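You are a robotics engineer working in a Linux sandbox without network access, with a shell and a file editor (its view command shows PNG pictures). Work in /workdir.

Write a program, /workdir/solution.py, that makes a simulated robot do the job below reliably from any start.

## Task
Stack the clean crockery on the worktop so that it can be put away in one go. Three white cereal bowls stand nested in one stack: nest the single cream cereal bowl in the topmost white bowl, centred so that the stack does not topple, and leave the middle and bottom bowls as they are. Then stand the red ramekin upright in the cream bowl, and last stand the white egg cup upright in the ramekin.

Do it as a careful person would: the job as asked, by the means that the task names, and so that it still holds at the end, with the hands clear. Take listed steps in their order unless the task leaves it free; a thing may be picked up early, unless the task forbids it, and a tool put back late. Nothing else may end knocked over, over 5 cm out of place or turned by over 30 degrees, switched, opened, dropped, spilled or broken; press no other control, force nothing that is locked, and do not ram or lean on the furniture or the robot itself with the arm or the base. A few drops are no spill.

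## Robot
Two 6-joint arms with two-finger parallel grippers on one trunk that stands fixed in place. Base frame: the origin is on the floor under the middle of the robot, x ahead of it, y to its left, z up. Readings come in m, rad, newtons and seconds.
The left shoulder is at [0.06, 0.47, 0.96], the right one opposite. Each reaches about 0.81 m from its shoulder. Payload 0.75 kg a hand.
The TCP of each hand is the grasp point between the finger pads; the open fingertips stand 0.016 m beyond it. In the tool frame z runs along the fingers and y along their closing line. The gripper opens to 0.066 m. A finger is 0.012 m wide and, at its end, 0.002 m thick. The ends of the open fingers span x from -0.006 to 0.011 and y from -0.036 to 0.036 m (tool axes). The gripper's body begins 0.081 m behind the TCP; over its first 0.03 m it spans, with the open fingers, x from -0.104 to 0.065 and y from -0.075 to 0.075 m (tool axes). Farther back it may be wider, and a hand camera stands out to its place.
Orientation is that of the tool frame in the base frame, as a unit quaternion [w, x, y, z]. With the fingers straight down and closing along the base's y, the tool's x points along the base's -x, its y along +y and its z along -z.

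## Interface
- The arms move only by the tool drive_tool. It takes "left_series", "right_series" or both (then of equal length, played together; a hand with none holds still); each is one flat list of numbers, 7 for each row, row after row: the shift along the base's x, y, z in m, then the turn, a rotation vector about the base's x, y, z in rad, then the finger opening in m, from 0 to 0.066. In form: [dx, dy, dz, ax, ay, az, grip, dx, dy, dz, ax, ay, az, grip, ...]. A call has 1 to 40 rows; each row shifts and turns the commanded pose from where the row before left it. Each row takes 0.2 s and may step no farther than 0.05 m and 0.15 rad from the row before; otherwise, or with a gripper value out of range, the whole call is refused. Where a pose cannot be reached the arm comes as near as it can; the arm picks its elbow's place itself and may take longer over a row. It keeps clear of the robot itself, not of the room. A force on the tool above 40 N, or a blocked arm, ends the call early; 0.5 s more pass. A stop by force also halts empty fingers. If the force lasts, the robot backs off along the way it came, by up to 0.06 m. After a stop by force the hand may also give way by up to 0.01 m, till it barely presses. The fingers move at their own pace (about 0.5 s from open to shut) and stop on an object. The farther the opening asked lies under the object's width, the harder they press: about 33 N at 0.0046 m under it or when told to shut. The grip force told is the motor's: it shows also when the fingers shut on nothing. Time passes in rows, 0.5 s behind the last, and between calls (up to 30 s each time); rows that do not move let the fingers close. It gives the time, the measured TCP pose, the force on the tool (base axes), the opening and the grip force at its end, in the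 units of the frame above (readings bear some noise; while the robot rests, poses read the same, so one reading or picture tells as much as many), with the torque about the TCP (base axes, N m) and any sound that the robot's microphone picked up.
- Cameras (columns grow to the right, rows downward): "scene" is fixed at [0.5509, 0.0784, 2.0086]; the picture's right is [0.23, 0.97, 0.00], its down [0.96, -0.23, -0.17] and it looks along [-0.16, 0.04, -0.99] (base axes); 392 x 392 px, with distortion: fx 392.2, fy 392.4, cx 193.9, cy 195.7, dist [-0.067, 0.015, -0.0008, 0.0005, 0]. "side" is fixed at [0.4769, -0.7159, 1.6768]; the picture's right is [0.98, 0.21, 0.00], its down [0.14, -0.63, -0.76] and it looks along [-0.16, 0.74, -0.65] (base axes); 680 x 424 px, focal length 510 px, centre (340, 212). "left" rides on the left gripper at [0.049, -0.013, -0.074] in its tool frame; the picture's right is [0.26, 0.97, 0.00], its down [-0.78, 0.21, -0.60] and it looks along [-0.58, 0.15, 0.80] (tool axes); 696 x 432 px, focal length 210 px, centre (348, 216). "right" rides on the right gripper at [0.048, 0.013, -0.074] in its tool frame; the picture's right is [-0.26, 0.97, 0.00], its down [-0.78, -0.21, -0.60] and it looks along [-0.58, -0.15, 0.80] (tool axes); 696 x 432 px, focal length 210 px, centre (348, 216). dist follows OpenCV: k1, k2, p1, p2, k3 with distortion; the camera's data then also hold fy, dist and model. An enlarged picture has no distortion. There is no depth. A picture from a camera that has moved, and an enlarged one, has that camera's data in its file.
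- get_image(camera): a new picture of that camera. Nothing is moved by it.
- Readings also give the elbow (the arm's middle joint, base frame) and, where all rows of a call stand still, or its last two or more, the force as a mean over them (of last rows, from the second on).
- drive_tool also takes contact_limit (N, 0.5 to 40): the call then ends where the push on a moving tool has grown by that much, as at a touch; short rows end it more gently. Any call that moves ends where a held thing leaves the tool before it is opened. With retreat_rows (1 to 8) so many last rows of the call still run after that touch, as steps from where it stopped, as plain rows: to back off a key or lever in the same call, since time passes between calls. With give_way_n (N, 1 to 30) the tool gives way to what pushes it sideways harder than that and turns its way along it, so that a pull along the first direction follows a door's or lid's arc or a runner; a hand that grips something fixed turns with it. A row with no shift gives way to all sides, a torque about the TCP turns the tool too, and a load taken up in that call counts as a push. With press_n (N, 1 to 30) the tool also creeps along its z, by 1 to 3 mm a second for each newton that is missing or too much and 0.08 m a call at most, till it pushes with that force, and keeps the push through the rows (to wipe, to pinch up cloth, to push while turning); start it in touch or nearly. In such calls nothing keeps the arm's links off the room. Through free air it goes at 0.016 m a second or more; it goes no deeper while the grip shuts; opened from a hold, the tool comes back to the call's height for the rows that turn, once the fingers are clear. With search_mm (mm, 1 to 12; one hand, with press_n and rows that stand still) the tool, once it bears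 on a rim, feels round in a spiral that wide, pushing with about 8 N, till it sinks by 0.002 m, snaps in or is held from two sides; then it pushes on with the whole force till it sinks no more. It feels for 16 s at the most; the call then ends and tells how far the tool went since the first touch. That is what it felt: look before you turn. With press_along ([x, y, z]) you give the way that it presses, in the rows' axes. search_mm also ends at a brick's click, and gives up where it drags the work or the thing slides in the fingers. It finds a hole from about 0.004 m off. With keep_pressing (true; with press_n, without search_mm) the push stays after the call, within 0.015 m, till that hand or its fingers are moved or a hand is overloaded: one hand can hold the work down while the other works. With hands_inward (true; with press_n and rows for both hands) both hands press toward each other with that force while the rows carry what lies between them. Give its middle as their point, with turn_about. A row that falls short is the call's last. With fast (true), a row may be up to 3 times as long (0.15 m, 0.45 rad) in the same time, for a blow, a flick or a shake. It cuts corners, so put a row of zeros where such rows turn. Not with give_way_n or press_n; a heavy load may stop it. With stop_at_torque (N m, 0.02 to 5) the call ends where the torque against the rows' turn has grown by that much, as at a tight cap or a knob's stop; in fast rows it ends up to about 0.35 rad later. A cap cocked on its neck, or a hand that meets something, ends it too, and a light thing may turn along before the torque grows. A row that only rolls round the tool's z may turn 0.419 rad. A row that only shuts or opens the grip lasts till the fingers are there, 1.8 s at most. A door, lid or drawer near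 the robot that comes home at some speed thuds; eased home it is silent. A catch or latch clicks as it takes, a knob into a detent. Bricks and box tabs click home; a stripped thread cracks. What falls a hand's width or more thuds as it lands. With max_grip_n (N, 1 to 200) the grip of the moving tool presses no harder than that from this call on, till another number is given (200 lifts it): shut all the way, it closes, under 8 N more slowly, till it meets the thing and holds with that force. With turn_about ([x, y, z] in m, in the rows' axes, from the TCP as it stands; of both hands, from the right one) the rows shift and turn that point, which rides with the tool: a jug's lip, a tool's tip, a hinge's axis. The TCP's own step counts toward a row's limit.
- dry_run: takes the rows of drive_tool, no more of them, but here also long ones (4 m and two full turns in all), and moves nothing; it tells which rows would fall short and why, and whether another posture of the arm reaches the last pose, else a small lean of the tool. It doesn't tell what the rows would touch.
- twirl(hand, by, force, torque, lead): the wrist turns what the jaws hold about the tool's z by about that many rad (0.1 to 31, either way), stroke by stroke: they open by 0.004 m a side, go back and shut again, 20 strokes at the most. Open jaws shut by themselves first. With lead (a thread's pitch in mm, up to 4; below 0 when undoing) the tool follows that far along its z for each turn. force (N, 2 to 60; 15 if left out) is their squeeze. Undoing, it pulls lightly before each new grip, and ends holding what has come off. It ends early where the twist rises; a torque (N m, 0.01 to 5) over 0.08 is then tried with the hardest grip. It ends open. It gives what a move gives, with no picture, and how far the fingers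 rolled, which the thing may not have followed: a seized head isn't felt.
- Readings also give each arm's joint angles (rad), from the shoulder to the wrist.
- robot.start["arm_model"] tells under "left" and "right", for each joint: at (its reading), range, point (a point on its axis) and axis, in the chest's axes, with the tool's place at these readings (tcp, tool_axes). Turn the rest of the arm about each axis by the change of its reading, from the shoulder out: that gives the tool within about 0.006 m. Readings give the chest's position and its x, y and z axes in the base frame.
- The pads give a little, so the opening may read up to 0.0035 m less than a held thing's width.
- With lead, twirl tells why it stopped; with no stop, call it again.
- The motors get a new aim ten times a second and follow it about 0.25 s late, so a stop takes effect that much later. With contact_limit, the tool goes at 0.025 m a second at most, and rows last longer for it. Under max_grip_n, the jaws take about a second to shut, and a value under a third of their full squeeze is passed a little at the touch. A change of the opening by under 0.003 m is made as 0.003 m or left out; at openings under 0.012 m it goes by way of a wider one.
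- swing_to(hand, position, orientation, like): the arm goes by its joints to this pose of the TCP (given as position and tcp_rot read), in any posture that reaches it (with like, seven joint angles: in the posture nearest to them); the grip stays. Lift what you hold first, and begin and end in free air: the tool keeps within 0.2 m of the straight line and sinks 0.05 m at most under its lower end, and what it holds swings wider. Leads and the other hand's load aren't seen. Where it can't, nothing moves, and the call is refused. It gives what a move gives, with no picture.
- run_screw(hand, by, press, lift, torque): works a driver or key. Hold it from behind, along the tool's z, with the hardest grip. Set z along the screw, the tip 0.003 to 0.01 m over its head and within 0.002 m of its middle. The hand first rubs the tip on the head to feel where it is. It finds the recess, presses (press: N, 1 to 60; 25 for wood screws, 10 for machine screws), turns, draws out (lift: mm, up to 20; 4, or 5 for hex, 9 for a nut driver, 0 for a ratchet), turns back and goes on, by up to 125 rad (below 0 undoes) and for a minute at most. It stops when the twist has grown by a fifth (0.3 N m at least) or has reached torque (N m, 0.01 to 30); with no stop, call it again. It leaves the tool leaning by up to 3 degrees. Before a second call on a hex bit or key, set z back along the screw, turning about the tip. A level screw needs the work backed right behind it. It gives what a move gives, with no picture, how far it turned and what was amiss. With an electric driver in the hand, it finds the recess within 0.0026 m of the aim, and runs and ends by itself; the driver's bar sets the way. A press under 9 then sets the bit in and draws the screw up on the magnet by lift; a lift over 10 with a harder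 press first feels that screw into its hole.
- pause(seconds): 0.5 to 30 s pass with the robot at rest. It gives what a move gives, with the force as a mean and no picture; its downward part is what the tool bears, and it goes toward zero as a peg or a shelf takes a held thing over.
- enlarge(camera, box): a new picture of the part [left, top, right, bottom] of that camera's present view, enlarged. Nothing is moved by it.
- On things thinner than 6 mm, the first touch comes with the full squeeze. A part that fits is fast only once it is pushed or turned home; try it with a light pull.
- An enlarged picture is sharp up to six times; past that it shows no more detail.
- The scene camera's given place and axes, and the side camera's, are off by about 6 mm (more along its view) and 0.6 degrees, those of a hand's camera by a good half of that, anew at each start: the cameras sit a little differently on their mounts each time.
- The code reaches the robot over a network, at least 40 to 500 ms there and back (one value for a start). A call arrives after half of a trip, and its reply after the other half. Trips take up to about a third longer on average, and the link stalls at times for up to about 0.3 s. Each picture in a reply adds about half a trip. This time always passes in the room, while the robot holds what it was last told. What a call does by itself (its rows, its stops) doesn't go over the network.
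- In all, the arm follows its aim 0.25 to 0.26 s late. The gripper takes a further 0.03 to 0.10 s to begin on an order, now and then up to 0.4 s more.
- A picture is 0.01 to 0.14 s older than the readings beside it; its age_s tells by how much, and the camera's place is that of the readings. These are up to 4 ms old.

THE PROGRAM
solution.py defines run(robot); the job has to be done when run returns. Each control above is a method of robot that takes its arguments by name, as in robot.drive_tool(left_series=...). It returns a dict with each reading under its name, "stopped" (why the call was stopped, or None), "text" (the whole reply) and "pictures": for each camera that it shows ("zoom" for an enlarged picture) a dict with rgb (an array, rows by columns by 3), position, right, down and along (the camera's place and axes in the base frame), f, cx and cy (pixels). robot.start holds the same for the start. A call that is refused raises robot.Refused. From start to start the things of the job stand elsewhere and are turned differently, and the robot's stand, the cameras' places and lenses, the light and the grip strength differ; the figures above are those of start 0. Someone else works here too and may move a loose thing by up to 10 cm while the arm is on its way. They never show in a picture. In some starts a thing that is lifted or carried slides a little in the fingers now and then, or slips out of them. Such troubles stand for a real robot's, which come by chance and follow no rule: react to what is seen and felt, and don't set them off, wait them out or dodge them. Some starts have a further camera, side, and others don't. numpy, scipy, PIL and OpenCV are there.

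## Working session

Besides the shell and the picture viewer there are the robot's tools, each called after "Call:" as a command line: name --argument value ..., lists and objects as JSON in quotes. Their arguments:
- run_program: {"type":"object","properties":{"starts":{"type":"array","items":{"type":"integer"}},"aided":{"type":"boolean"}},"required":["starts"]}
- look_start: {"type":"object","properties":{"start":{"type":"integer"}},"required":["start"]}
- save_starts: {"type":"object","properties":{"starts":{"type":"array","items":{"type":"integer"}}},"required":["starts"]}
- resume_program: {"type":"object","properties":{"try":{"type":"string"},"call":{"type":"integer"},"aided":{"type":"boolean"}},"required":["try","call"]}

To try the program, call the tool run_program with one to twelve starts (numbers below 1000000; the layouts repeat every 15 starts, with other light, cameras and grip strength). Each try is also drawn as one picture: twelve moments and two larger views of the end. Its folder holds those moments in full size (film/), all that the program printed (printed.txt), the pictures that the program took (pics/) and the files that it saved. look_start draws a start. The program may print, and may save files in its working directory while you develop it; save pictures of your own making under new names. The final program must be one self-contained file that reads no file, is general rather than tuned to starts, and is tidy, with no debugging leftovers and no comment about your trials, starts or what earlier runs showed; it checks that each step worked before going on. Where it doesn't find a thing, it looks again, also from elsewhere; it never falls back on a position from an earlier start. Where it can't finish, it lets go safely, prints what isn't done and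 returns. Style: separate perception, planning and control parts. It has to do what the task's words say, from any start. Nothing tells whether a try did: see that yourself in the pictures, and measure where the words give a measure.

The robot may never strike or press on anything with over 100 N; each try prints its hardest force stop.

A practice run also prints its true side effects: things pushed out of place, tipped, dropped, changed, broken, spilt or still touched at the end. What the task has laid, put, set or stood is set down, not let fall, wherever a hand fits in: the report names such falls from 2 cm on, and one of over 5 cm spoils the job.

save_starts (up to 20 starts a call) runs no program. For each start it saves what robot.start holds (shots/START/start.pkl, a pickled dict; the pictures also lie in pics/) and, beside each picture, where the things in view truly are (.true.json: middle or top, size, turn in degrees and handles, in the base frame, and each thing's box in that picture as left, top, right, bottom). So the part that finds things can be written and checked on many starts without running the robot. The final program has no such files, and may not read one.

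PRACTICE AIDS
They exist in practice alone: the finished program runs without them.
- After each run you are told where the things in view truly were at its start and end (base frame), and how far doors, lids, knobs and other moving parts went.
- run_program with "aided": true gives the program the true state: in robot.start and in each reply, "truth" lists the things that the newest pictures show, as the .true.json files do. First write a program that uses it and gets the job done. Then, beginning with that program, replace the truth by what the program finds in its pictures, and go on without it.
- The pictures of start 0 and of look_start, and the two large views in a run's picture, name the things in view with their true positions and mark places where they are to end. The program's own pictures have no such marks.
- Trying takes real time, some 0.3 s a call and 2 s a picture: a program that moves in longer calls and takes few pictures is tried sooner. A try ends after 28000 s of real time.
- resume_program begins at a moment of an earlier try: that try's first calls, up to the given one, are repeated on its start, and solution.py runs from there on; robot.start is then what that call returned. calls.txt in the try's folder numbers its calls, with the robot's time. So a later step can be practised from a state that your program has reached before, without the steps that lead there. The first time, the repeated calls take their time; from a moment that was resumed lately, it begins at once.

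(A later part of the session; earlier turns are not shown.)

Call:
run_program --starts '[4,10,12]' --aided true

```text
start 4: the program ran to its end; ended at 493 s after 195 calls; force stops 0; side effects: none; picture: runs/010_start4/film.png
truly, at the start (base frame, m): cereal bowl middle [0.38, 0.169, 0.944], turned -85.0 degrees; cereal bowl top [0.349, -0.08, 0.967], turned -90.0 degrees; ramekin middle [0.319, -0.333, 0.933], turned 136.0 degrees; bowl top [0.38, 0.169, 0.918], turned -85.0 degrees; egg cup middle [0.517, -0.269, 0.941], turned 171.0 degrees; ramekin top [0.319, -0.333, 0.918], turned 136.0 degrees; cereal bowl middle [0.349, -0.08, 0.993], turned -90.0 degrees; cereal bowl middle [0.349, -0.08, 0.969], turned -90.0 degrees; cereal bowl middle [0.349, -0.08, 0.944], turned -90.0 degrees; right hotplate lid middle [0.567, 0.575, 0.904], turned to -0.0 degrees (shut 0.0, open 88.0)
truly, at the end (base frame, m): cereal bowl middle [0.347, -0.081, 1.018], turned -151.0 degrees; cereal bowl top [0.347, -0.077, 0.967], turned -91.0 degrees; ramekin middle [0.347, -0.081, 1.022], turned 156.0 degrees; bowl top [0.347, -0.081, 0.992], turned -151.0 degrees; egg cup middle [0.53, -0.281, 0.933], turned -152.0 degrees; ramekin top [0.347, -0.082, 1.007], turned 156.0 degrees; right hotplate lid middle [0.567, 0.575, 0.904], turned to -0.0 degrees (shut 0.0, open 88.0)
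truly, parts that move: right hotplate lid turns from 0 (shut) to 88 (open) degrees: -0 at the start, -0 to -0 on the way, -0 at the end; right unit top drawer slides from 0 (shut) to 420 (open) mm: 0 at the start, 0 to 0 on the way, 0 at the end; salt mill head turns from 0 (shut) to 360 (open) degrees: 0 at the start, 0 to 0 on the way, 0 at the end
t14 PICK egg cup right cost 0.2 depth 22 skew 10 RELAY
topple egg cup 0.8
t58 PICK cream bowl left cost 2.3 depth 18 skew -10
Setback: the cream bowl doesn't stand in the pile as it should
t120 missing [('cream bowl', 'TRUE [ 348.  -73. 1018.] tilt 0')]
t127 missing [('cream bowl', 'TRUE [ 348.  -73. 1018.] tilt 0')]
t127 missing [('cream bowl', 'TRUE [ 348.  -73. 1018.] tilt 0')]
t148 PICK cream bowl right cost 1.8 depth 18 skew 0
t209 missing [('egg cup', 'TRUE [ 530. -281.  933.] tilt 86')]
t219 PICK ramekin right cost 0.8 depth 26 skew -0
Setback: the egg cup is not where it was
Setback: the egg cup is not where it was
Setback: the egg cup is not where it was
Setback: the egg cup is not where it was
Setback: the egg cup is not where it was
Setback: the egg cup is not where it was
t370 missing [('egg cup', 'TRUE [ 530. -281.  933.] tilt 86')]
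Setback: the egg cup is not where it was
Setback: the egg cup is not where it was
Setback: the egg cup is not where it was
Setback: the egg cup is not where it was
Setback: the egg cup is not where it was
Setback: the egg cup is not where it was
Setback: the egg cup is not where it was
Not done: the egg cup is not on the pile.
end t493 calls 196 pictures 81 cpu 40

start 10: the program ran to its end; ended at 699 s after 258 calls; force stops 0; side effects: none; picture: runs/010_start10/film.png
truly, at the start (base frame, m): cereal bowl middle [0.432, 0.129, 0.944], turned -49.0 degrees; cereal bowl top [0.394, -0.13, 0.967], turned -90.0 degrees; ramekin middle [0.383, -0.344, 0.933], turned 125.0 degrees; bowl top [0.432, 0.129, 0.918], turned -49.0 degrees; egg cup middle [0.557, -0.39, 0.941], turned -102.0 degrees; ramekin top [0.383, -0.344, 0.918], turned 125.0 degrees; cereal bowl middle [0.394, -0.13, 0.993], turned -90.0 degrees; cereal bowl middle [0.394, -0.13, 0.969], turned -90.0 degrees; cereal bowl middle [0.394, -0.13, 0.944], turned -90.0 degrees; right hotplate lid middle [0.617, 0.525, 0.904], turned to -0.0 degrees (shut 0.0, open 88.0)
truly, at the end (base frame, m): cereal bowl middle [0.395, -0.123, 1.018], turned -98.0 degrees; cereal bowl top [0.395, -0.126, 0.967], turned -90.0 degrees; ramekin middle [0.396, -0.123, 1.022], turned 173.0 degrees; bowl top [0.395, -0.123, 0.992], turned -98.0 degrees; egg cup middle [0.625, -0.245, 0.933], turned 40.0 degrees; ramekin top [0.396, -0.123, 1.007], turned 173.0 degrees; right hotplate lid middle [0.617, 0.525, 0.904], turned to -0.0 degrees (shut 0.0, open 88.0)
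truly, parts that move: right hotplate lid turns from 0 (shut) to 88 (open) degrees: -0 at the start, -0 to -0 on the way, -0 at the end; right unit top drawer slides from 0 (shut) to 420 (open) mm: 0 at the start, 0 to 0 on the way, 0 at the end; salt mill head turns from 0 (shut) to 360 (open) degrees: 0 at the start, 0 to 0 on the way, 0 at the end
t 86')]
t121 PICK cream bowl left cost 5.0 depth 15 skew -40
t143 slid [-5.8 -0.9  7. ] [ 1.  -0.6  0.9] depth 6.6
Setback: the cream bowl has slid down the fingers
t173 missing [('egg cup', 'TRUE [ 625. -245.  933.] tilt 86')]
t188 PICK cream bowl left cost 5.1 depth 15 skew -40
Setback: the cream bowl doesn't stand in the pile as it should
t269 missing [('cream bowl', 'TRUE [ 395. -123. 1018.] tilt 0'), ('egg cup', 'TRUE [ 625. -245.  933.] tilt 86')]
t277 missing [('cream bowl', 'TRUE [ 395. -123. 1018.] tilt 0'), ('egg cup', 'TRUE [ 625. -245.  933.] tilt 86')]
t277 missing [('cream bowl', 'TRUE [ 395. -123. 1018.] tilt 0')]
t292 missing [('egg cup', 'TRUE [ 625. -245.  933.] tilt 86')]
t305 PICK ramekin right cost 1.2 depth 26 skew -0
t369 missing [('egg cup', 'TRUE [ 625. -245.  933.] tilt 86')]
t376 missing [('egg cup', 'TRUE [ 625. -245.  933.] tilt 86')]
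Setback: the egg cup is not where it was
t402 missing [('egg cup', 'TRUE [ 625. -245.  933.] tilt 86')]
t409 missing [('egg cup', 'TRUE [ 625. -245.  933.] tilt 86')]
Setback: the egg cup is not where it was
t434 missing [('egg cup', 'TRUE [ 625. -245.  933.] tilt 86')]
t441 missing [('egg cup', 'TRUE [ 625. -245.  933.] tilt 86')]
Setback: the egg cup is not where it was
t468 missing [('egg cup', 'TRUE [ 625. -245.  933.] tilt 86')]
t475 missing [('egg cup', 'TRUE [ 625. -245.  933.] tilt 86')]
Setback: the egg cup is not where it was
t500 missing [('egg cup', 'TRUE [ 625. -245.  933.] tilt 86')]
t507 missing [('egg cup', 'TRUE [ 625. -245.  933.] tilt 86')]
Setback: the egg cup is not where it was
t534 missing [('egg cup', 'TRUE [ 625. -245.  933.] tilt 86')]
t541 missing [('egg cup', 'TRUE [ 625. -245.  933.] tilt 86')]
Setback: the egg cup is not where it was
t566 missing [('egg cup', 'TRUE [ 625. -245.  933.] tilt 86')]
t573 missing [('egg cup', 'TRUE [ 625. -245.  933.] tilt 86')]
Setback: the egg cup is not where it was
t600 missing [('egg cup', 'TRUE [ 625. -245.  933.] tilt 86')]
t607 missing [('egg cup', 'TRUE [ 625. -245.  933.] tilt 86')]
Setback: the egg cup is not where it was
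t632 missing [('egg cup', 'TRUE [ 625. -245.  933.] tilt 86')]
t639 missing [('egg cup', 'TRUE [ 625. -245.  933.] tilt 86')]
Setback: the egg cup is not where it was
t664 missing [('egg cup', 'TRUE [ 625. -245.  933.] tilt 86')]
t671 missing [('egg cup', 'TRUE [ 625. -245.  933.] tilt 86')]
Setback: the egg cup is not where it was
Not done: the egg cup is not on the pile.
end t698 calls 259 pictures 99 cpu 75

start 12: the program ran to its end; ended at 414 s after 189 calls; force stops 0; side effects: none; picture: runs/010_start12/film.png
truly, at the start (base frame, m): cereal bowl middle [0.41, 0.232, 0.944], turned 54.0 degrees; cereal bowl top [0.39, -0.015, 0.967], turned -90.0 degrees; ramekin middle [0.326, -0.232, 0.933], turned 171.0 degrees; bowl top [0.41, 0.232, 0.918], turned 54.0 degrees; egg cup middle [0.549, -0.18, 0.941], turned 103.0 degrees; ramekin top [0.326, -0.232, 0.918], turned 171.0 degrees; right hotplate lid middle [0.567, 0.725, 0.904], turned to -0.0 degrees (shut 0.0, open 88.0)
truly, at the end (base frame, m): cereal bowl middle [0.389, -0.014, 1.018], turned 12.0 degrees; cereal bowl top [0.39, -0.015, 0.967], turned -90.0 degrees; ramekin middle [0.389, -0.014, 1.022], turned -179.0 degrees; bowl top [0.389, -0.014, 0.992], turned 12.0 degrees; egg cup middle [0.58, -0.071, 0.933], turned 69.0 degrees; ramekin top [0.389, -0.014, 1.007], turned -179.0 degrees; right hotplate lid middle [0.567, 0.725, 0.904], turned to -0.0 degrees (shut 0.0, open 88.0)
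truly, parts that move: right hotplate lid turns from 0 (shut) to 88 (open) degrees: -0 at the start, -0 to -0 on the way, -0 at the end; right unit top drawer slides from 0 (shut) to 420 (open) mm: 0 at the start, 0 to 0 on the way, 0 at the end; salt mill head turns from 0 (shut) to 360 (open) degrees: 0 at the start, 0 to 0 on the way, 0 at the end
t11 PICK egg cup right cost 1.0 depth 20 skew 30 RELAY
topple egg cup 0.4
t46 missing [('egg cup', 'TRUE [580. -71. 933.] tilt 86')]
t54 PICK cream bowl left cost 1.7 depth 18 skew -10
Setback: the cream bowl is not where it was
t65 missing [('egg cup', 'TRUE [580. -71. 933.] tilt 86')]
t72 PICK cream bowl left cost 1.8 depth 18 skew -10
t121 missing [('egg cup', 'TRUE [580. -71. 933.] tilt 86')]
t137 PICK ramekin right cost 4.4 depth 18 skew 20
t179 missing [('egg cup', 'TRUE [580. -71. 933.] tilt 86')]
t184 missing [('egg cup', 'TRUE [580. -71. 933.] tilt 86')]
t184 missing [('egg cup', 'TRUE [580. -71. 933.] tilt 86')]
Setback: no hand can take the egg cup where it is
t215 missing [('egg cup', 'TRUE [580. -71. 933.] tilt 86')]
t221 missing [('egg cup', 'TRUE [580. -71. 933.] tilt 86')]
Setback: the egg cup is not where it was
t238 missing [('egg cup', 'TRUE [580. -71. 933.] tilt 86')]
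t243 missing [('egg cup', 'TRUE [580. -71. 933.] tilt 86')]
Setback: the egg cup is not where it was
t260 missing [('egg cup', 'TRUE [580. -71. 933.] tilt 86')]
t265 missing [('egg cup', 'TRUE [580. -71. 933.] tilt 86')]
Setback: the egg cup is not where it was
t281 missing [('egg cup', 'TRUE [580. -71. 933.] tilt 86')]
t287 missing [('egg cup', 'TRUE [580. -71. 933.] tilt 86')]
Setback: the egg cup is not where it was
t304 missing [('egg cup', 'TRUE [580. -71. 933.] tilt 86')]
t310 missing [('egg cup', 'TRUE [580. -71. 933.] tilt 86')]
Setback: the egg cup is not where it was
t326 missing [('egg cup', 'TRUE [580. -71. 933.] tilt 86')]
t331 missing [('egg cup', 'TRUE [580. -71. 933.] tilt 86')]
Setback: the egg cup is not where it was
t347 missing [('egg cup', 'TRUE [580. -71. 933.] tilt 86')]
t353 missing [('egg cup', 'TRUE [580. -71. 933.] tilt 86')]
Setback: the egg cup is not where it was
t370 missing [('egg cup', 'TRUE [580. -71. 933.] tilt 86')]
t375 missing [('egg cup', 'TRUE [580. -71. 933.] tilt 86')]
Setback: the egg cup is not where it was
t392 missing [('egg cup', 'TRUE [580. -71. 933.] tilt 86')]
t397 missing [('egg cup', 'TRUE [580. -71. 933.] tilt 86')]
Setback: the egg cup is not where it was
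Not done: the egg cup is not on the pile.
end t414 calls 190 pictures 79 cpu 72
```

```bash
cd /workdir; ls; cat mk.sh; wc -l src/*.py; ls runs | tail -30
```

```text
dev
mk.sh
pics
runs
shots
solution.py
src
start0
tools_list.py
#!/bin/sh
cd /workdir
if [ "$1" = final ]; then cat src/*.py > solution.py; else cat src/*.py dev/suffix.py $1 > solution.py; fi
python3 -c "import solution"
   79 src/a_head.py
  203 src/b_models.py
  382 src/c_vision.py
  247 src/d_survey.py
  296 src/e_plan.py
  157 src/f_arm.py
  239 src/g_job.py
 1603 total
006_start5
006_start6
006_start8
007_start0
007_start1
007_start11
007_start13
007_start3
007_start7
008_start17
008_start19
008_start20
008_start21
008_start23
008_start24
008_start25
008_start27
008_start29
008_start30
008_start31
008_start34
009_start20
009_start26
009_start28
009_start29
009_start6
009_start9
010_start10
010_start12
010_start4
```

```bash
cd /workdir; cat src/a_head.py src/b_models.py src/c_vision.py
```

```text
"""Stack the crockery: cream bowl into the white stack, ramekin into it, egg cup into the ramekin.

Models      shapes of the crockery and of the hand, kinematics of the arms
Perception  outlines of those shapes are fitted to the edges in the pictures
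Planning    choice of arm, grasp and way, by reach and clearance
Control     moves, guided by the hand's camera, and the check after each step
"""
import functools
import itertools
from dataclasses import dataclass, field, replace

import cv2
import numpy as np
from scipy import ndimage
from scipy.interpolate import PchipInterpolator
from scipy.linalg import block_diag
from scipy.spatial.transform import Rotation

UP = np.array([0.0, 0.0, 1.0])
WORKTOP = 0.91
OPEN = 0.066


def turn(vector):
    """Rotation matrix of a rotation vector."""
    return Rotation.from_rotvec(vector).as_matrix()


def turn_vector(matrix):
    return Rotation.from_matrix(matrix).as_rotvec()


def unit(vector):
    return vector / np.maximum(np.linalg.norm(vector, axis=-1, keepdims=True), 1e-12)


def angle_between(a, b):
    return float(np.arccos(np.clip(a @ b, -1.0, 1.0)))


def turn_onto(a, b):
    """The smallest rotation that takes direction a to direction b."""
    return turn(unit(np.cross(a, b)) * angle_between(a, b))


@dataclass(frozen=True)
class Pose:
    p: np.ndarray
    R: np.ndarray = field(default_factory=lambda: np.eye(3))

    def __matmul__(self, other):
        return Pose(self.p + self.R @ other.p, self.R @ other.R)

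    def inverse(self):
        return Pose(-self.R.T @ self.p, self.R.T)

    def outward(self, points):
        """Points of this frame, in the outer frame."""
        return points @ self.R.T + self.p

    def inward(self, points):
        """Points of the outer frame, in this frame."""
        return (points - self.p) @ self.R

    def shifted(self, shift):
        return Pose(self.p + shift, self.R)

    def towards(self, other, share):
        return Pose(self.p + share * (other.p - self.p), turn(share * turn_vector(other.R @ self.R.T)) @ self.R)

    @property
    def axis(self):
        return self.R[:, 2]

    @property
    def tilt(self):
        return angle_between(self.axis, UP)


# ---------------------------------------------------------------- models

class Shape:
    """A body of revolution. Its section (radius, height in mm) runs from the middle of the foot
    up the outside, over the rim and down the inside. The origin is the middle of the foot.
    red_to is the place in the section where a red outside meets the white inside."""
    CELL = 0.0005
    MARGIN = 0.02

    def __init__(self, section, red_to=None):
        corners = np.array(section, float) / 1000
        along = np.r_[0, np.cumsum(np.linalg.norm(np.diff(corners, axis=0), axis=1))]
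        steps = np.arange(0, along[-1], 0.0003)
        self.line = ndimage.gaussian_filter1d(PchipInterpolator(along, corners)(steps), 1.5, axis=0, mode="nearest")
        tangent = unit(np.gradient(self.line, axis=0))
        self.normal = np.c_[tangent[:, 1], -tangent[:, 0]]
        self.radius, self.height = self.line.max(0)
        self.red_to = None if red_to is None else np.array(red_to) / 1000
        size = np.ceil((self.line.max(0) + [self.MARGIN, 2 * self.MARGIN]) / self.CELL).astype(int)
        solid = np.zeros((size[1], size[0]), np.uint8)
        outline = np.r_[[[0, self.line[0, 1]]], self.line, [[0, self.line[-1, 1]]]] + [0, self.MARGIN]
        cv2.fillPoly(solid, [np.round(outline / self.CELL * 16).astype(np.int32)], 1, shift=4)
        inside, outside = ndimage.distance_transform_edt(solid), ndimage.distance_transform_edt(1 - solid)
        self.field = np.where(solid > 0, 1 - inside, outside) * self.CELL

    def distance(self, points):
        """Signed distance from the surface, for points in the shape's frame."""
        r = np.hypot(points[..., 0], points[..., 1]) / self.CELL
        z = (points[..., 2] + self.MARGIN) / self.CELL
        ri, zi = np.minimum(r, self.field.shape[1] - 1), np.clip(z, 0, self.field.shape[0] - 1)
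        return self.field[(zi + 0.5).astype(int), (ri + 0.5).astype(int)] + np.hypot(r - ri, z - zi) * self.CELL

    def contour(self, eye, spacing):
        """Points where lines of sight from the eye graze the surface, and the normals there."""
        reach, bearing = max(np.hypot(eye[0], eye[1]), 1e-6), np.arctan2(eye[1], eye[0])
        (r, z), (nr, nz) = self.line.T, self.normal.T
        level = nr * r + nz * (z - eye[2])
        angles = np.arange(0.25, np.pi * self.radius / spacing * 2) * spacing / self.radius / 2
        facing = level[:, None] - (nr * reach)[:, None] * np.cos(angles)
        row, column = np.nonzero(facing[:-1] * facing[1:] < 0)
        share = facing[row, column] / (facing[row, column] - facing[row + 1, column])
        steep = np.nonzero(np.abs(level) < np.abs(nr) * reach)[0]
        index = np.r_[row + share, steep]
        angle = np.r_[angles[column], np.arccos(level[steep] / (nr[steep] * reach))]
        index, angle = np.r_[index, index], bearing + np.r_[angle, -angle]
        r, z, nr, nz = (np.interp(index, np.arange(len(v)), v) for v in (r, z, nr, nz))
        points = np.c_[r * np.cos(angle), r * np.sin(angle), z]
        normals = np.c_[nr * np.cos(angle), nr * np.sin(angle), nz]
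        cells = np.round(np.c_[points / spacing, normals * 0.9]).astype(int)
        keep = np.unique(cells, axis=0, return_index=True)[1]
        return points[keep], normals[keep]

    def skin(self, spacing=0.012):
        """Points all over the surface."""
        rows = self.line[:: int(spacing / 0.0003 / 2)]
        return np.concatenate([circle(r, z, max(3, int(2 * np.pi * r / spacing))) for r, z in rows])


def circle(radius, height, count):
    angle = np.arange(count) * 2 * np.pi / count
    return np.c_[radius * np.cos(angle), radius * np.sin(angle), np.full(count, height)]


def nested(section, count, pitch):
    """The section of so many bowls in a stack, as one body."""
    rim = int(np.argmax([z for _, z in section]))
    outside, inside = section[:rim], section[rim:]
    seam = section[rim][1] - 13
    whole = []
    for level in range(count):
        part = [c for c in outside if level == 0 or c[1] >= seam - pitch]
        part += [c for c in inside if level == count - 1 or c[1] >= seam]
        whole += [(r, z + level * pitch) for r, z in part]
    return whole


NEST_PITCH = 0.0245
BOWL_SECTION = [(0, 0), (30, 0), (32, 1), (33.5, 5), (42.8, 11), (50.8, 17.6), (58.2, 25.6), (64.7, 35.2), (69.4, 45),
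                (72.5, 55), (74.5, 65), (74, 67.4), (72.9, 68), (71.9, 67.2), (71.6, 64.8), (69.4, 55.8), (66.2, 46.4),
                (61.8, 37), (55.8, 27.7), (48.8, 20), (41.5, 14.2), (32, 9.3), (29, 8), (0, 8)]
RAMEKIN_SECTION = [(0, 0), (39.3, 0), (42.4, 1.5), (42.9, 8), (43.2, 22), (43.5, 36), (44.3, 39), (44.7, 43), (43.6, 45.3),
                   (42, 46), (40.4, 45.3), (39.6, 43), (39.3, 36), (38, 10), (36, 7.5), (0, 7.5)]
EGG_CUP_SECTION = [(0, 0), (20, 0), (21.1, 1.5), (20.2, 3.5), (14.3, 8.3), (10.5, 14.4), (10.2, 18.8), (12.3, 24.8),
                   (17.7, 30.3), (21.9, 36), (23.4, 45), (24.6, 59), (24.3, 61.5), (22.9, 62), (21.7, 61.2), (21.3, 59),
                   (20.5, 45), (18.1, 37), (12, 31), (0, 28)]
ORDER = STACK, BOWL, RAMEKIN, EGG_CUP = ["white bowls", "cream bowl", "ramekin", "egg cup"]
SHAPES = {
    STACK: Shape(nested(BOWL_SECTION, 3, NEST_PITCH * 1000)),
    BOWL: Shape(BOWL_SECTION),
    RAMEKIN: Shape(RAMEKIN_SECTION, red_to=(42.2, 46)),
    EGG_CUP: Shape(EGG_CUP_SECTION),
}

# One finger in mm: tool x, outward from the gap, tool z. Its edges, and the convex pieces that it is made of.
FINGER_BACK = [(8.9, -0.1, 15.5), (18.7, 6.0, -37.2), (20.7, 5.8, -40.6), (26.5, 6.7, -46.4), (27.9, 7.2, -50.2),
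               (27.3, 7.9, -53.2)]
FINGER_EDGES = [
    [(-24.6, 6.3, -51.3), (-0.8, -0.3, 14.9)] + FINGER_BACK,
    [(8.7, 2.3, 15.5), (19.4, 24.1, -36.7)],
    [(17.5, 7.0, -51.0), (10.7, 6.2, -43.8), (2.7, 1.7, -2.1), (-16.8, 7.0, -56.4), (18.1, 6.0, -56.6)],
]
FINGER_BLADE = [(-0.8, 0, 15.5), (8.9, 0, 15.5), (-0.8, 2.3, 15.5), (8.9, 2.3, 15.5),
                (-19.5, 5, -37), (19, 6, -37), (-19.5, 24, -37), (19.4, 24, -37)]
FINGER_ROOT = [(x, y, z) for y in (6, 26.5) for x, z in ((19, -37), (26.5, -45.5), (28.5, -51), (26, -57), (-25, -54), (-19.5, -37))]
FINGER_BASE = list(itertools.product((-19, 19.5), (7, 26.5), (-55, -81)))


def on_fingers(points_mm, gap):
    """Points of one finger, placed on both fingers, in the tool's frame."""
    points = np.array(points_mm, float) / 1000 + [0, gap / 2, 0]
    return [points, points * [1, -1, 1]]


def box_skin(low, high, spacing):
    """Points on the faces of a box given in mm."""
    axes = [np.linspace(a, b, int(abs(b - a) / spacing) + 2) for a, b in zip(low, high)]
    grid = np.stack(np.meshgrid(*axes), -1).reshape(-1, 3)
    return grid[np.any((grid == low) | (grid == high), axis=1)]


def finger_skin():
    """Points on one finger, in mm."""
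    tip, root = np.array(FINGER_BLADE[:4], float), np.array(FINGER_BLADE[4:], float)
    weights = np.array([[(1 - a) * (1 - b), a * (1 - b), (1 - a) * b, a * b] for a in np.linspace(0, 1, 5) for b in (0, 1)])
    blade = [weights @ (tip + share * (root - tip)) for share in np.linspace(0, 1, 16)]
    return np.concatenate(blade + [box_skin((-25, 6, -81), (28.5, 26.5, -45), 12)])


FINGER_SKIN = finger_skin()
FINGER_TIP = np.array([0.004, 0.0, 0.0155])
BODY_SKIN = np.concatenate([box_skin((-104, -75, -125), (65, 75, -81), 20), box_skin((40, -24, -81), (66, 24, -68), 12),
                            box_skin((-50, -55, -250), (50, 55, -140), 30)]) / 1000


def hand_skin(gap):
    return np.concatenate(on_fingers(FINGER_SKIN, gap) + [BODY_SKIN])


def spins(axis, angles):
    """Rotation matrices about a coordinate axis."""
    skew = np.cross(np.eye(3), np.eye(3)[axis])
    return np.eye(3) + np.multiply.outer(np.sin(angles), skew) + np.multiply.outer(1 - np.cos(angles), skew @ skew)


class Kinematics:
    """An arm with its elbow up. Its angles: bearing, upper arm from the vertical, elbow, and three of the wrist."""
    UPPER_ARM, FOREARM, HAND = 0.306, 0.300, 0.200
    REACH, EASY_REACH, FOLD = 0.588, 0.54, 0.2
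    LOW = np.array([-2.0, -1.2, 0.0, -2.6, 0.25, -2.9])
    HIGH = np.array([2.0, 1.35, 2.7, 2.6, 2.12, 2.9])

    def __init__(self, side):
        self.outward = 1 if side == "left" else -1
        self.shoulder = np.array([0.06, 0.47 * self.outward, 0.96])

    def wrist(self, p, R):
        return p - self.HAND * R[..., 2] - self.shoulder

    def angles(self, p, R):
        wrist = self.wrist(p, R)
        span = np.clip(np.linalg.norm(wrist, axis=-1), 0.05, self.UPPER_ARM + self.FOREARM)
        bearing = np.arctan2(wrist[..., 1], wrist[..., 0])
        slope = np.arctan2(np.hypot(wrist[..., 0], wrist[..., 1]), wrist[..., 2])
        upper, fore = (slope + sign * np.arccos(np.minimum((a * a + span * span - b * b) / (2 * a * span), 1))
                       for sign, a, b in ((-1, self.UPPER_ARM, self.FOREARM), (1, self.FOREARM, self.UPPER_ARM)))
        rest = np.swapaxes(spins(2, bearing) @ spins(1, fore), -1, -2) @ R
        return np.stack([bearing, upper, fore - upper, np.arctan2(rest[..., 1, 2], rest[..., 0, 2]),
                         np.arccos(np.clip(rest[..., 2, 2], -1, 1)), np.arctan2(rest[..., 2, 1], -rest[..., 2, 0])], -1)

    def angles_at(self, pose):
        return self.angles(pose.p, pose.R)

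    def pose(self, angles):
        bearing, upper, elbow, twist, bend, roll = angles
        fore = upper + elbow
        R = spins(2, bearing) @ spins(1, fore) @ spins(2, twist) @ spins(1, bend) @ spins(2, roll)
        wrist = spins(2, bearing) @ (self.UPPER_ARM * spins(1, upper) + self.FOREARM * spins(1, fore)) @ UP
        return Pose(self.shoulder + wrist + self.HAND * R[:, 2], R)

    def strain(self, p, R):
        """0 for an easy pose, rising toward the arm's limits, infinite beyond them."""
        span, angles = np.linalg.norm(self.wrist(p, R), axis=-1), self.angles(p, R)
        room = np.minimum(angles - self.LOW, self.HIGH - angles).min(-1)
        strain = (2 * (np.maximum(span - self.EASY_REACH, 0) / (self.REACH - self.EASY_REACH)) ** 2
                  + 2 * np.maximum(1 - room / 0.25, 0) ** 2 + 0.3 * angles[..., 3] ** 2 + 0.03 * angles[..., 5] ** 2)
        return np.where((span <= self.REACH + 1e-6) & (span > self.FOLD) & (room > 0), strain, np.inf)

    def lean_needed(self, p, R):
        """The turn about the TCP that brings the wrist within reach."""
        ray = p - self.shoulder
        length = np.linalg.norm(ray, axis=-1)
        widest = np.arccos(np.clip((length ** 2 + self.HAND ** 2 - self.REACH ** 2) / (2 * length * self.HAND), -1, 1))
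        present = np.arccos(np.clip(np.sum(unit(ray) * R[..., 2], axis=-1), -1, 1))
        return unit(np.cross(R[..., 2], ray)) * np.maximum(present - widest, 0)[..., None]

    def within_reach(self, pose):
        return Pose(pose.p, turn(self.lean_needed(pose.p, pose.R)) @ pose.R)

    def rest_pose(self, bearing):
        """Folded, fingers down, swung outward by that angle."""
        return self.pose([self.outward * bearing, -0.2, 1.4, 0.0, 1.85, 0.0])


# ---------------------------------------------------------------- perception: fitting outlines

LIGHT_ON_DARK, RED, ANY_CONTRAST, FAINT = range(4)


class View:
    """A picture and its camera. The camera's frame has x right, y down and z along the view."""

    def __init__(self, picture):
        self.rgb = np.asarray(picture["rgb"], np.float32)
        self.smooth = cv2.GaussianBlur(self.rgb, (0, 0), 0.8)
        axes = np.column_stack([picture[k] for k in ("right", "down", "along")])
        self.pose = Pose(np.array(picture["position"], float), Rotation.from_matrix(axes).as_matrix())
        self.f = np.array([picture["f"], picture.get("fy", picture["f"])], float)
        self.centre = np.array([picture["cx"], picture["cy"]], float) - 0.5
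        self.dist = np.array(picture.get("dist", np.zeros(5)), float)
        self.size = np.array(self.rgb.shape[1::-1])
        self.hidden = np.zeros(self.rgb.shape[:2], np.uint8)
        self.blurs = {}

    def blurred(self, blur):
        """The blurred picture, and its falls to the right and downward."""
        if blur not in self.blurs:
            image = cv2.GaussianBlur(self.rgb, (0, 0), blur)
            self.blurs[blur] = image, [cv2.Sobel(image, cv2.CV_32F, *order, scale=-blur / 8) for order in ((1, 0), (0, 1))]
        return self.blurs[blur]

    def pixels(self, points):
        """Where points of the camera's frame show."""
        xy = points[..., :2] / np.maximum(points[..., 2:], 0.004)
        if self.dist.any():
            k1, k2, p1, p2, k3 = self.dist[:5]
            x, y = np.clip(xy[..., 0], -1.2, 1.2), np.clip(xy[..., 1], -1.2, 1.2)
            r2 = x * x + y * y
            gain = 1 + r2 * (k1 + r2 * (k2 + r2 * k3))
            xy = np.stack([x * gain + 2 * p1 * x * y + p2 * (r2 + 2 * x * x),
< truncated lines 319-397 >
...6 * levels)


def find_edges(view, pixels, across, kinds, reach):
    """For each point, the offset along its normal to the likeliest edge, and that edge's strength."""
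    step = 0.5
    offsets = np.arange(-reach - 2 * step, reach + 2.5 * step, step)
    lines = pixels[:, None] + offsets[:, None] * across[:, None]
    aside = across[:, None, ::-1] * [1.2, -1.2]
    colours = (view.sample(lines) + view.sample(lines + aside) + view.sample(lines - aside)) / 3
    falls = (colours[:, :-2] - colours[:, 2:]) / (2 * step)
    offsets = offsets[1:-1]
    strength = edge_strength(falls, colours.mean((1, 2))[:, None], kinds) * view.shows(lines[:, 1:-1])
    before, middle, after = strength[:, :-2], strength[:, 1:-1], strength[:, 2:]
    peaks = middle * ((middle >= before) & (middle > after))
    best = np.argmax(peaks ** 2 * np.exp(-0.5 * (offsets[1:-1] / reach) ** 2), axis=1)
    rows = np.arange(len(best))
    a, b, c = before[rows, best], middle[rows, best], after[rows, best]
    fine = np.clip(0.5 * (a - c) / np.minimum(a - 2 * b + c, -1e-6), -0.5, 0.5)
    return offsets[best + 1] + step * fine, peaks[rows, best]


def shift_scores(view, points, normals, kinds, shifts, blur):
    """How well an outline (camera's frame) meets the picture's edges after each of many shifts."""
    image, slopes = view.blurred(blur)
    across = image_edges(view, points, normals)[1]
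    scores = []
    for batch in np.array_split(shifts, 1 + len(shifts) // 2000):
        pixels = view.pixels(points[:, None] + batch)
        falls = sum(view.sample(pixels, slope) * across[:, k, None, None] for k, slope in enumerate(slopes))
        strength = edge_strength(falls, view.sample(pixels, image).mean(-1), kinds)
        scores.append(np.where(view.shows(pixels), strength, 0.2).mean(0))
    return np.concatenate(scores)


def distinct_best(scores, places, apart, count):
    """Indices of the best few scores whose places lie so far apart."""
    scores, chosen = scores.copy(), []
    while len(chosen) < count and scores.max(initial=-np.inf) > -np.inf:
        chosen.append(np.argmax(scores))
        scores[np.linalg.norm(places - places[chosen[-1]], axis=1) < apart] = -np.inf
    return chosen


def best_shifts(view, points, normals, kinds, shifts, blur, count, costs=0.0):
    scores = shift_scores(view, points, normals, kinds, shifts, blur) - costs
    return shifts[distinct_best(scores, view.pixels(points.mean(0) + shifts), 3 * blur, count)]


def nudged(pose, change, pivot):
    """The pose after a shift and a turn (six numbers) about a point."""
    rotation = turn(change[3:])
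    return Pose(pivot + change[:3] + rotation @ (pose.p - pivot), rotation @ pose.R)


def change_between(pose, start, lever):
    """The shift and turn about a point of the body (lever, in its frame) that lead from start to pose."""
    return np.r_[pose.outward(lever) - start.outward(lever), turn_vector(pose.R @ start.R.T)]


def doubt(shift, tilt, height=None):
    """Standard deviations of a pose: in m sideways and in height, and in degrees."""
    return np.array([shift, shift, shift if height is None else height] + [np.radians(tilt)] * 3)


CAMERA = "camera"


@dataclass
class Fit:
    """Poses of the camera and the things, and for each thing how well the picture bears it out."""
    poses: dict
    support: dict = field(default_factory=dict)
    seen: dict = field(default_factory=dict)

    @property
    def quality(self):
        """The share of all the edges in sight that the picture bears out. A few edges alone count for little."""
        return sum(self.support[name] * seen for name, seen in self.seen.items()) / (sum(self.seen.values()) + 8)


class Fitter:
    """Adjusts the poses of a camera and of things till the things' outlines lie on a picture's edges.

    beliefs holds the expected pose of the camera and of each thing, doubts their standard deviations:
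    along and about the axes of a pivot, which lies level on a thing's top unless given. A held thing moves with the camera.
    Edges nearer than CLOSE_UP are allowed more pixels of error."""
    EDGE_NOISE = 2.0
    CLOSE_UP = 0.09

    def __init__(self, view, beliefs, doubts, pivots, held=None):
        self.view, self.beliefs, self.held = view, beliefs, held
        self.pivots = {name: pivots.get(name) or Pose(pose.outward(SHAPES[name].height * UP)) for name, pose in beliefs.items()}
        self.levers = {name: beliefs[name].inward(pivot.p) for name, pivot in self.pivots.items()}
        axes = {name: np.kron(np.eye(2), self.pivots[name].R) for name in doubts}
        self.stiffness = {name: axes[name] / doubts[name] ** 2 @ axes[name].T for name in doubts}

    def in_camera(self, poses, name):
        camera = self.beliefs[CAMERA] if name == self.held else poses[CAMERA]
        return camera.inverse() @ poses[name]

    def outline(self, poses, name, pitch=4.0):
        local = {n: self.in_camera(poses, n) for n in poses if n != CAMERA}
        distance = np.linalg.norm(local[name].outward(SHAPES[name].height * UP))
        outline = outline_of(name, Pose(np.zeros(3)), local, max(pitch * distance / self.view.f[0], 0.0015))
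        return outline.where(local[name].outward(outline.points)[:, 2] > 0.015)

    def measure(self, poses, name, outline, reach):
        local = self.in_camera(poses, name)
        points = local.outward(outline.points)
        pixels, across = image_edges(self.view, points, outline.normals @ local.R.T)
        keep = self.view.shows(pixels)
        if keep.sum() < 8:
            return None
        pixels, across = pixels[keep], across[keep]
        scale = np.maximum(self.CLOSE_UP / np.linalg.norm(points[keep], axis=1, keepdims=True), 1)
        offsets, strength = find_edges(self.view, pixels, across * scale, outline.kinds[keep], reach)
        return outline.where(keep), pixels + offsets[:, None] * across * scale, across / scale, offsets, strength

    def refine(self, poses, names, reaches):
        poses = dict(poses)
        blocks = [CAMERA] + list(names)
        stiffness = block_diag(*(self.stiffness[b] for b in blocks))
        for reach in reaches:
            found = {name: self.measure(poses, name, self.outline(poses, name), reach) for name in names}
            for _ in range(3):
                drift = np.concatenate([change_between(poses[b], self.beliefs[b], self.levers[b]) for b in blocks])
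                matrix, pull = stiffness.copy(), -stiffness @ drift
                for name, edges in found.items():
                    if edges is not None:
                        slopes, errors, weights = self.linearise(poses, name, edges, blocks, reach)
                        matrix += (slopes.T * weights) @ slopes
                        pull += (slopes.T * weights) @ errors
                for block, change in zip(blocks, np.linalg.solve(matrix, pull).reshape(-1, 6)):
                    poses[block] = nudged(poses[block], change, poses[block].outward(self.levers[block]))
        return poses

    def linearise(self, poses, name, edges, blocks, reach):
        outline, targets, across, _, strength = edges
        camera = self.beliefs[CAMERA] if name == self.held else poses[CAMERA]
        world = poses[name].outward(outline.points)
        pixels = self.view.pixels(camera.inward(world))
        errors = np.sum((targets - pixels) * across, axis=1)
        slope = np.column_stack([np.sum((self.view.pixels(camera.inward(world + step)) - pixels) * across, axis=1)
                                 for step in 1e-5 * np.eye(3)]) / 1e-5
        slopes = np.zeros((len(world), len(blocks), 6))
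        for block, sign in ((name, 1), (CAMERA, 0 if name == self.held else -1)):
            arm = world - poses[block].outward(self.levers[block])
            slopes[:, blocks.index(block)] = sign * np.c_[slope, np.cross(arm, slope)]
        trust = np.clip(strength / 0.6, 0, 1) ** 2 * np.where(outline.kinds == ANY_CONTRAST, 0.25, 1.0)
        weights = trust / (1 + (errors / (0.25 * reach)) ** 2) ** 2 / self.EDGE_NOISE ** 2
        return slopes.reshape(len(world), -1), errors, weights

    def judge(self, poses, names):
        fit = Fit(poses)
        for name in names:
            edges = self.measure(poses, name, self.outline(poses, name), 3.0)
            fit.support[name], fit.seen[name] = 0.0, 0.0
            if edges is not None:
                outline, _, _, offsets, strength = edges
                weights = np.where(outline.kinds == ANY_CONTRAST, 0.25, 1.0)
                good = np.clip((strength - 0.15) / 0.25, 0, 1) * np.clip(2.2 - np.abs(offsets), 0, 1)
                fit.support[name], fit.seen[name] = float(good @ weights / weights.sum()), float(weights.sum())
        return fit

    def fit(self, poses, names, reaches):
        return self.judge(self.refine(poses, names, reaches), names)

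    def scores(self, poses, name, shifts):
        """A rough match of a thing's outline after each of many shifts (base axes)."""
        outline, local = self.outline(poses, name, pitch=6.0), self.in_camera(poses, name)
        points, normals = local.outward(outline.points), outline.normals @ local.R.T
        pixels = self.view.pixels(points)
        near = np.linalg.norm(np.clip(pixels, 0, self.view.size) - pixels, axis=1) < 40
        if near.sum() < 8:
            return np.zeros(len(shifts))
        return shift_scores(self.view, points[near], normals[near], outline.kinds[near], shifts @ self.beliefs[CAMERA].R, 2.5)

    def best_of(self, starts, name):
        best = Fit(self.beliefs)
        for poses in starts:
            if best.quality < 0.8:
                best = max(best, self.fit(poses, [name], (9, 6, 4, 3)), key=lambda fit: fit.quality)
        return best

    def search(self, name, moving, span):
        """Finds a thing that may lie up to span (m) from where it is expected, by moving it or the camera."""
        ray = self.pivots[name].p - self.beliefs[CAMERA].p
        step = 3 * max(np.linalg.norm(ray), 0.08) / self.view.f[0]
        side = np.arange(-int(span / step), int(span / step) + 1) * step
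        grid = np.stack(np.meshgrid(side, side, np.linspace(-1, 1, 7) * min(0.6 * span, 0.02)), -1).reshape(-1, 3)
        grid = grid[np.linalg.norm(grid, axis=1) <= span]
        shifts = grid @ turn_onto(UP, unit(ray)).T
        scores = self.scores(self.beliefs, name, shifts) - 0.05 * np.sum(shifts ** 2, axis=1) / span ** 2
        return self.best_of([{**self.beliefs, moving: self.beliefs[moving].shifted(shifts[k] * (-1 if moving == CAMERA else 1))}
                             for k in distinct_best(scores, grid[:, :2], 2.3 * step, 3)], name)

    def search_grip(self):
        """Finds the held thing after it has slid along its pivot's z, drooped about its x or swung about its y."""
        name, pivot = self.held, self.pivots[self.held]
        slides = np.arange(-0.021, 0.0211, 0.0012)
        turns = np.radians(list(itertools.product(range(-12, 13, 4), range(-40, 41, 5), [0])))
        turned = [nudged(self.beliefs[name], np.r_[0, 0, 0, pivot.R @ vector], pivot.p) for vector in turns]
        scores = np.concatenate([self.scores({**self.beliefs, name: pose}, name, np.outer(slides, pivot.axis)) for pose in turned])
        starts = [pose.shifted(slide * pivot.axis) for pose in turned for slide in slides]
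        places = np.array([[*vector[:2] * 0.04, slide] for vector in turns for slide in slides])
        scores -= 0.02 * np.sum((places / [0.008, 0.02, 0.015]) ** 2, axis=1)
        likely = [starts[k] for k in distinct_best(scores, places, 0.005, 4)] + [self.beliefs[name]]
        return max((self.fit({**self.beliefs, name: pose}, [name], (8, 6, 4, 3)) for pose in likely), key=lambda fit: fit.quality)


def finger_outline(mount, gap, nearest):
    """Points along the fingers' edges from the tips back to tool z = nearest, with normals, in the tool's frame."""
    points, tangents = [], []
    for edge in FINGER_EDGES:
        for corners in on_fingers(edge, gap):
            for a, b in zip(corners[:-1], corners[1:]):
                count = max(1, int(np.linalg.norm(b - a) / 0.0015))
                points.append(a + (np.arange(count)[:, None] + 0.5) / count * (b - a))
                tangents.append(np.tile(unit(b - a), (count, 1)))
    points, tangents = np.concatenate(points), np.concatenate(tangents)
    keep = points[:, 2] > nearest
    return points[keep], unit(np.cross(tangents, points - mount.p))[keep]


def refine_mount(shots, nominal, mount, reaches):
    """Adjusts a hand camera's pose on its tool till the fingers' edges match. Returns it with the share that do."""
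    stiffness = 1 / doubt(0.005, 0.4) ** 2
    for reach in reaches:
        matrix = np.diag(stiffness)
        pull = -stiffness * change_between(mount, nominal, np.zeros(3))
        matches = []
        for view, gap in shots:
            points, normals = finger_outline(mount, gap, -0.06)
            pixels, across = image_edges(view, mount.inward(points), normals @ mount.R)
            offsets, strength = find_edges(view, pixels, across, np.full(len(points), FAINT), reach)
            slopes = np.column_stack([
                np.sum((view.pixels(nudged(mount, step, mount.p).inward(points)) - pixels) * across, axis=1)
                for step in 1e-5 * np.eye(6)]) / 1e-5
            scale = 0.08 / np.linalg.norm(points - mount.p, axis=1)
            weights = (strength / (1 + (offsets / scale / (0.4 * reach)) ** 2) / scale / 1.5) ** 2
            matrix += (slopes.T * weights) @ slopes
            pull += (slopes.T * weights) @ offsets
            matches.append((np.clip(strength / 0.5, 0, 1) * np.clip(2 - np.abs(offsets) / scale, 0, 1))[view.shows(pixels)])
        mount = nudged(mount, np.linalg.solve(matrix, pull), mount.p)
    return mount, float(np.concatenate(matches).mean())


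def calibrate_mount(shots, nominal):
    """Where a hand's camera truly sits, from pictures of its empty fingers, given as (view, gap).
    The tips give the line of sight; the near parts of the fingers give the distance along it."""
    view, gap = shots[-1]

    def candidates(mount, nearest, shifts, count, costs=0.0):
        points, normals = finger_outline(mount, gap, nearest)
        found = best_shifts(view, mount.inward(points), normals @ mount.R, np.full(len(points), FAINT), shifts, 1.7, count, costs)
        return [mount.shifted(-mount.R @ shift) for shift in found]

    side, depth = np.arange(-0.012, 0.0121, 0.001), np.arange(-0.016, 0.0161, 0.002)
    box = np.stack(np.meshgrid(side, side, depth), -1).reshape(-1, 3)
    fits = []
    for rough in candidates(nominal, -0.02, box, 4, 0.02 * np.sum((box / [0.008, 0.008, 0.012]) ** 2, axis=1)):
        rough = refine_mount(shots, nominal, rough, (9, 7, 5, 4))[0]
        line = np.arange(-0.008, 0.008, 0.0003)[:, None] * unit(rough.inward(0.016 * UP))
        fits += [refine_mount(shots, nominal, mount, (7, 6, 5, 4, 3, 3)) for mount in candidates(rough, -0.06, line, 1)]
    return max(fits, key=lambda fit: fit[1])
```

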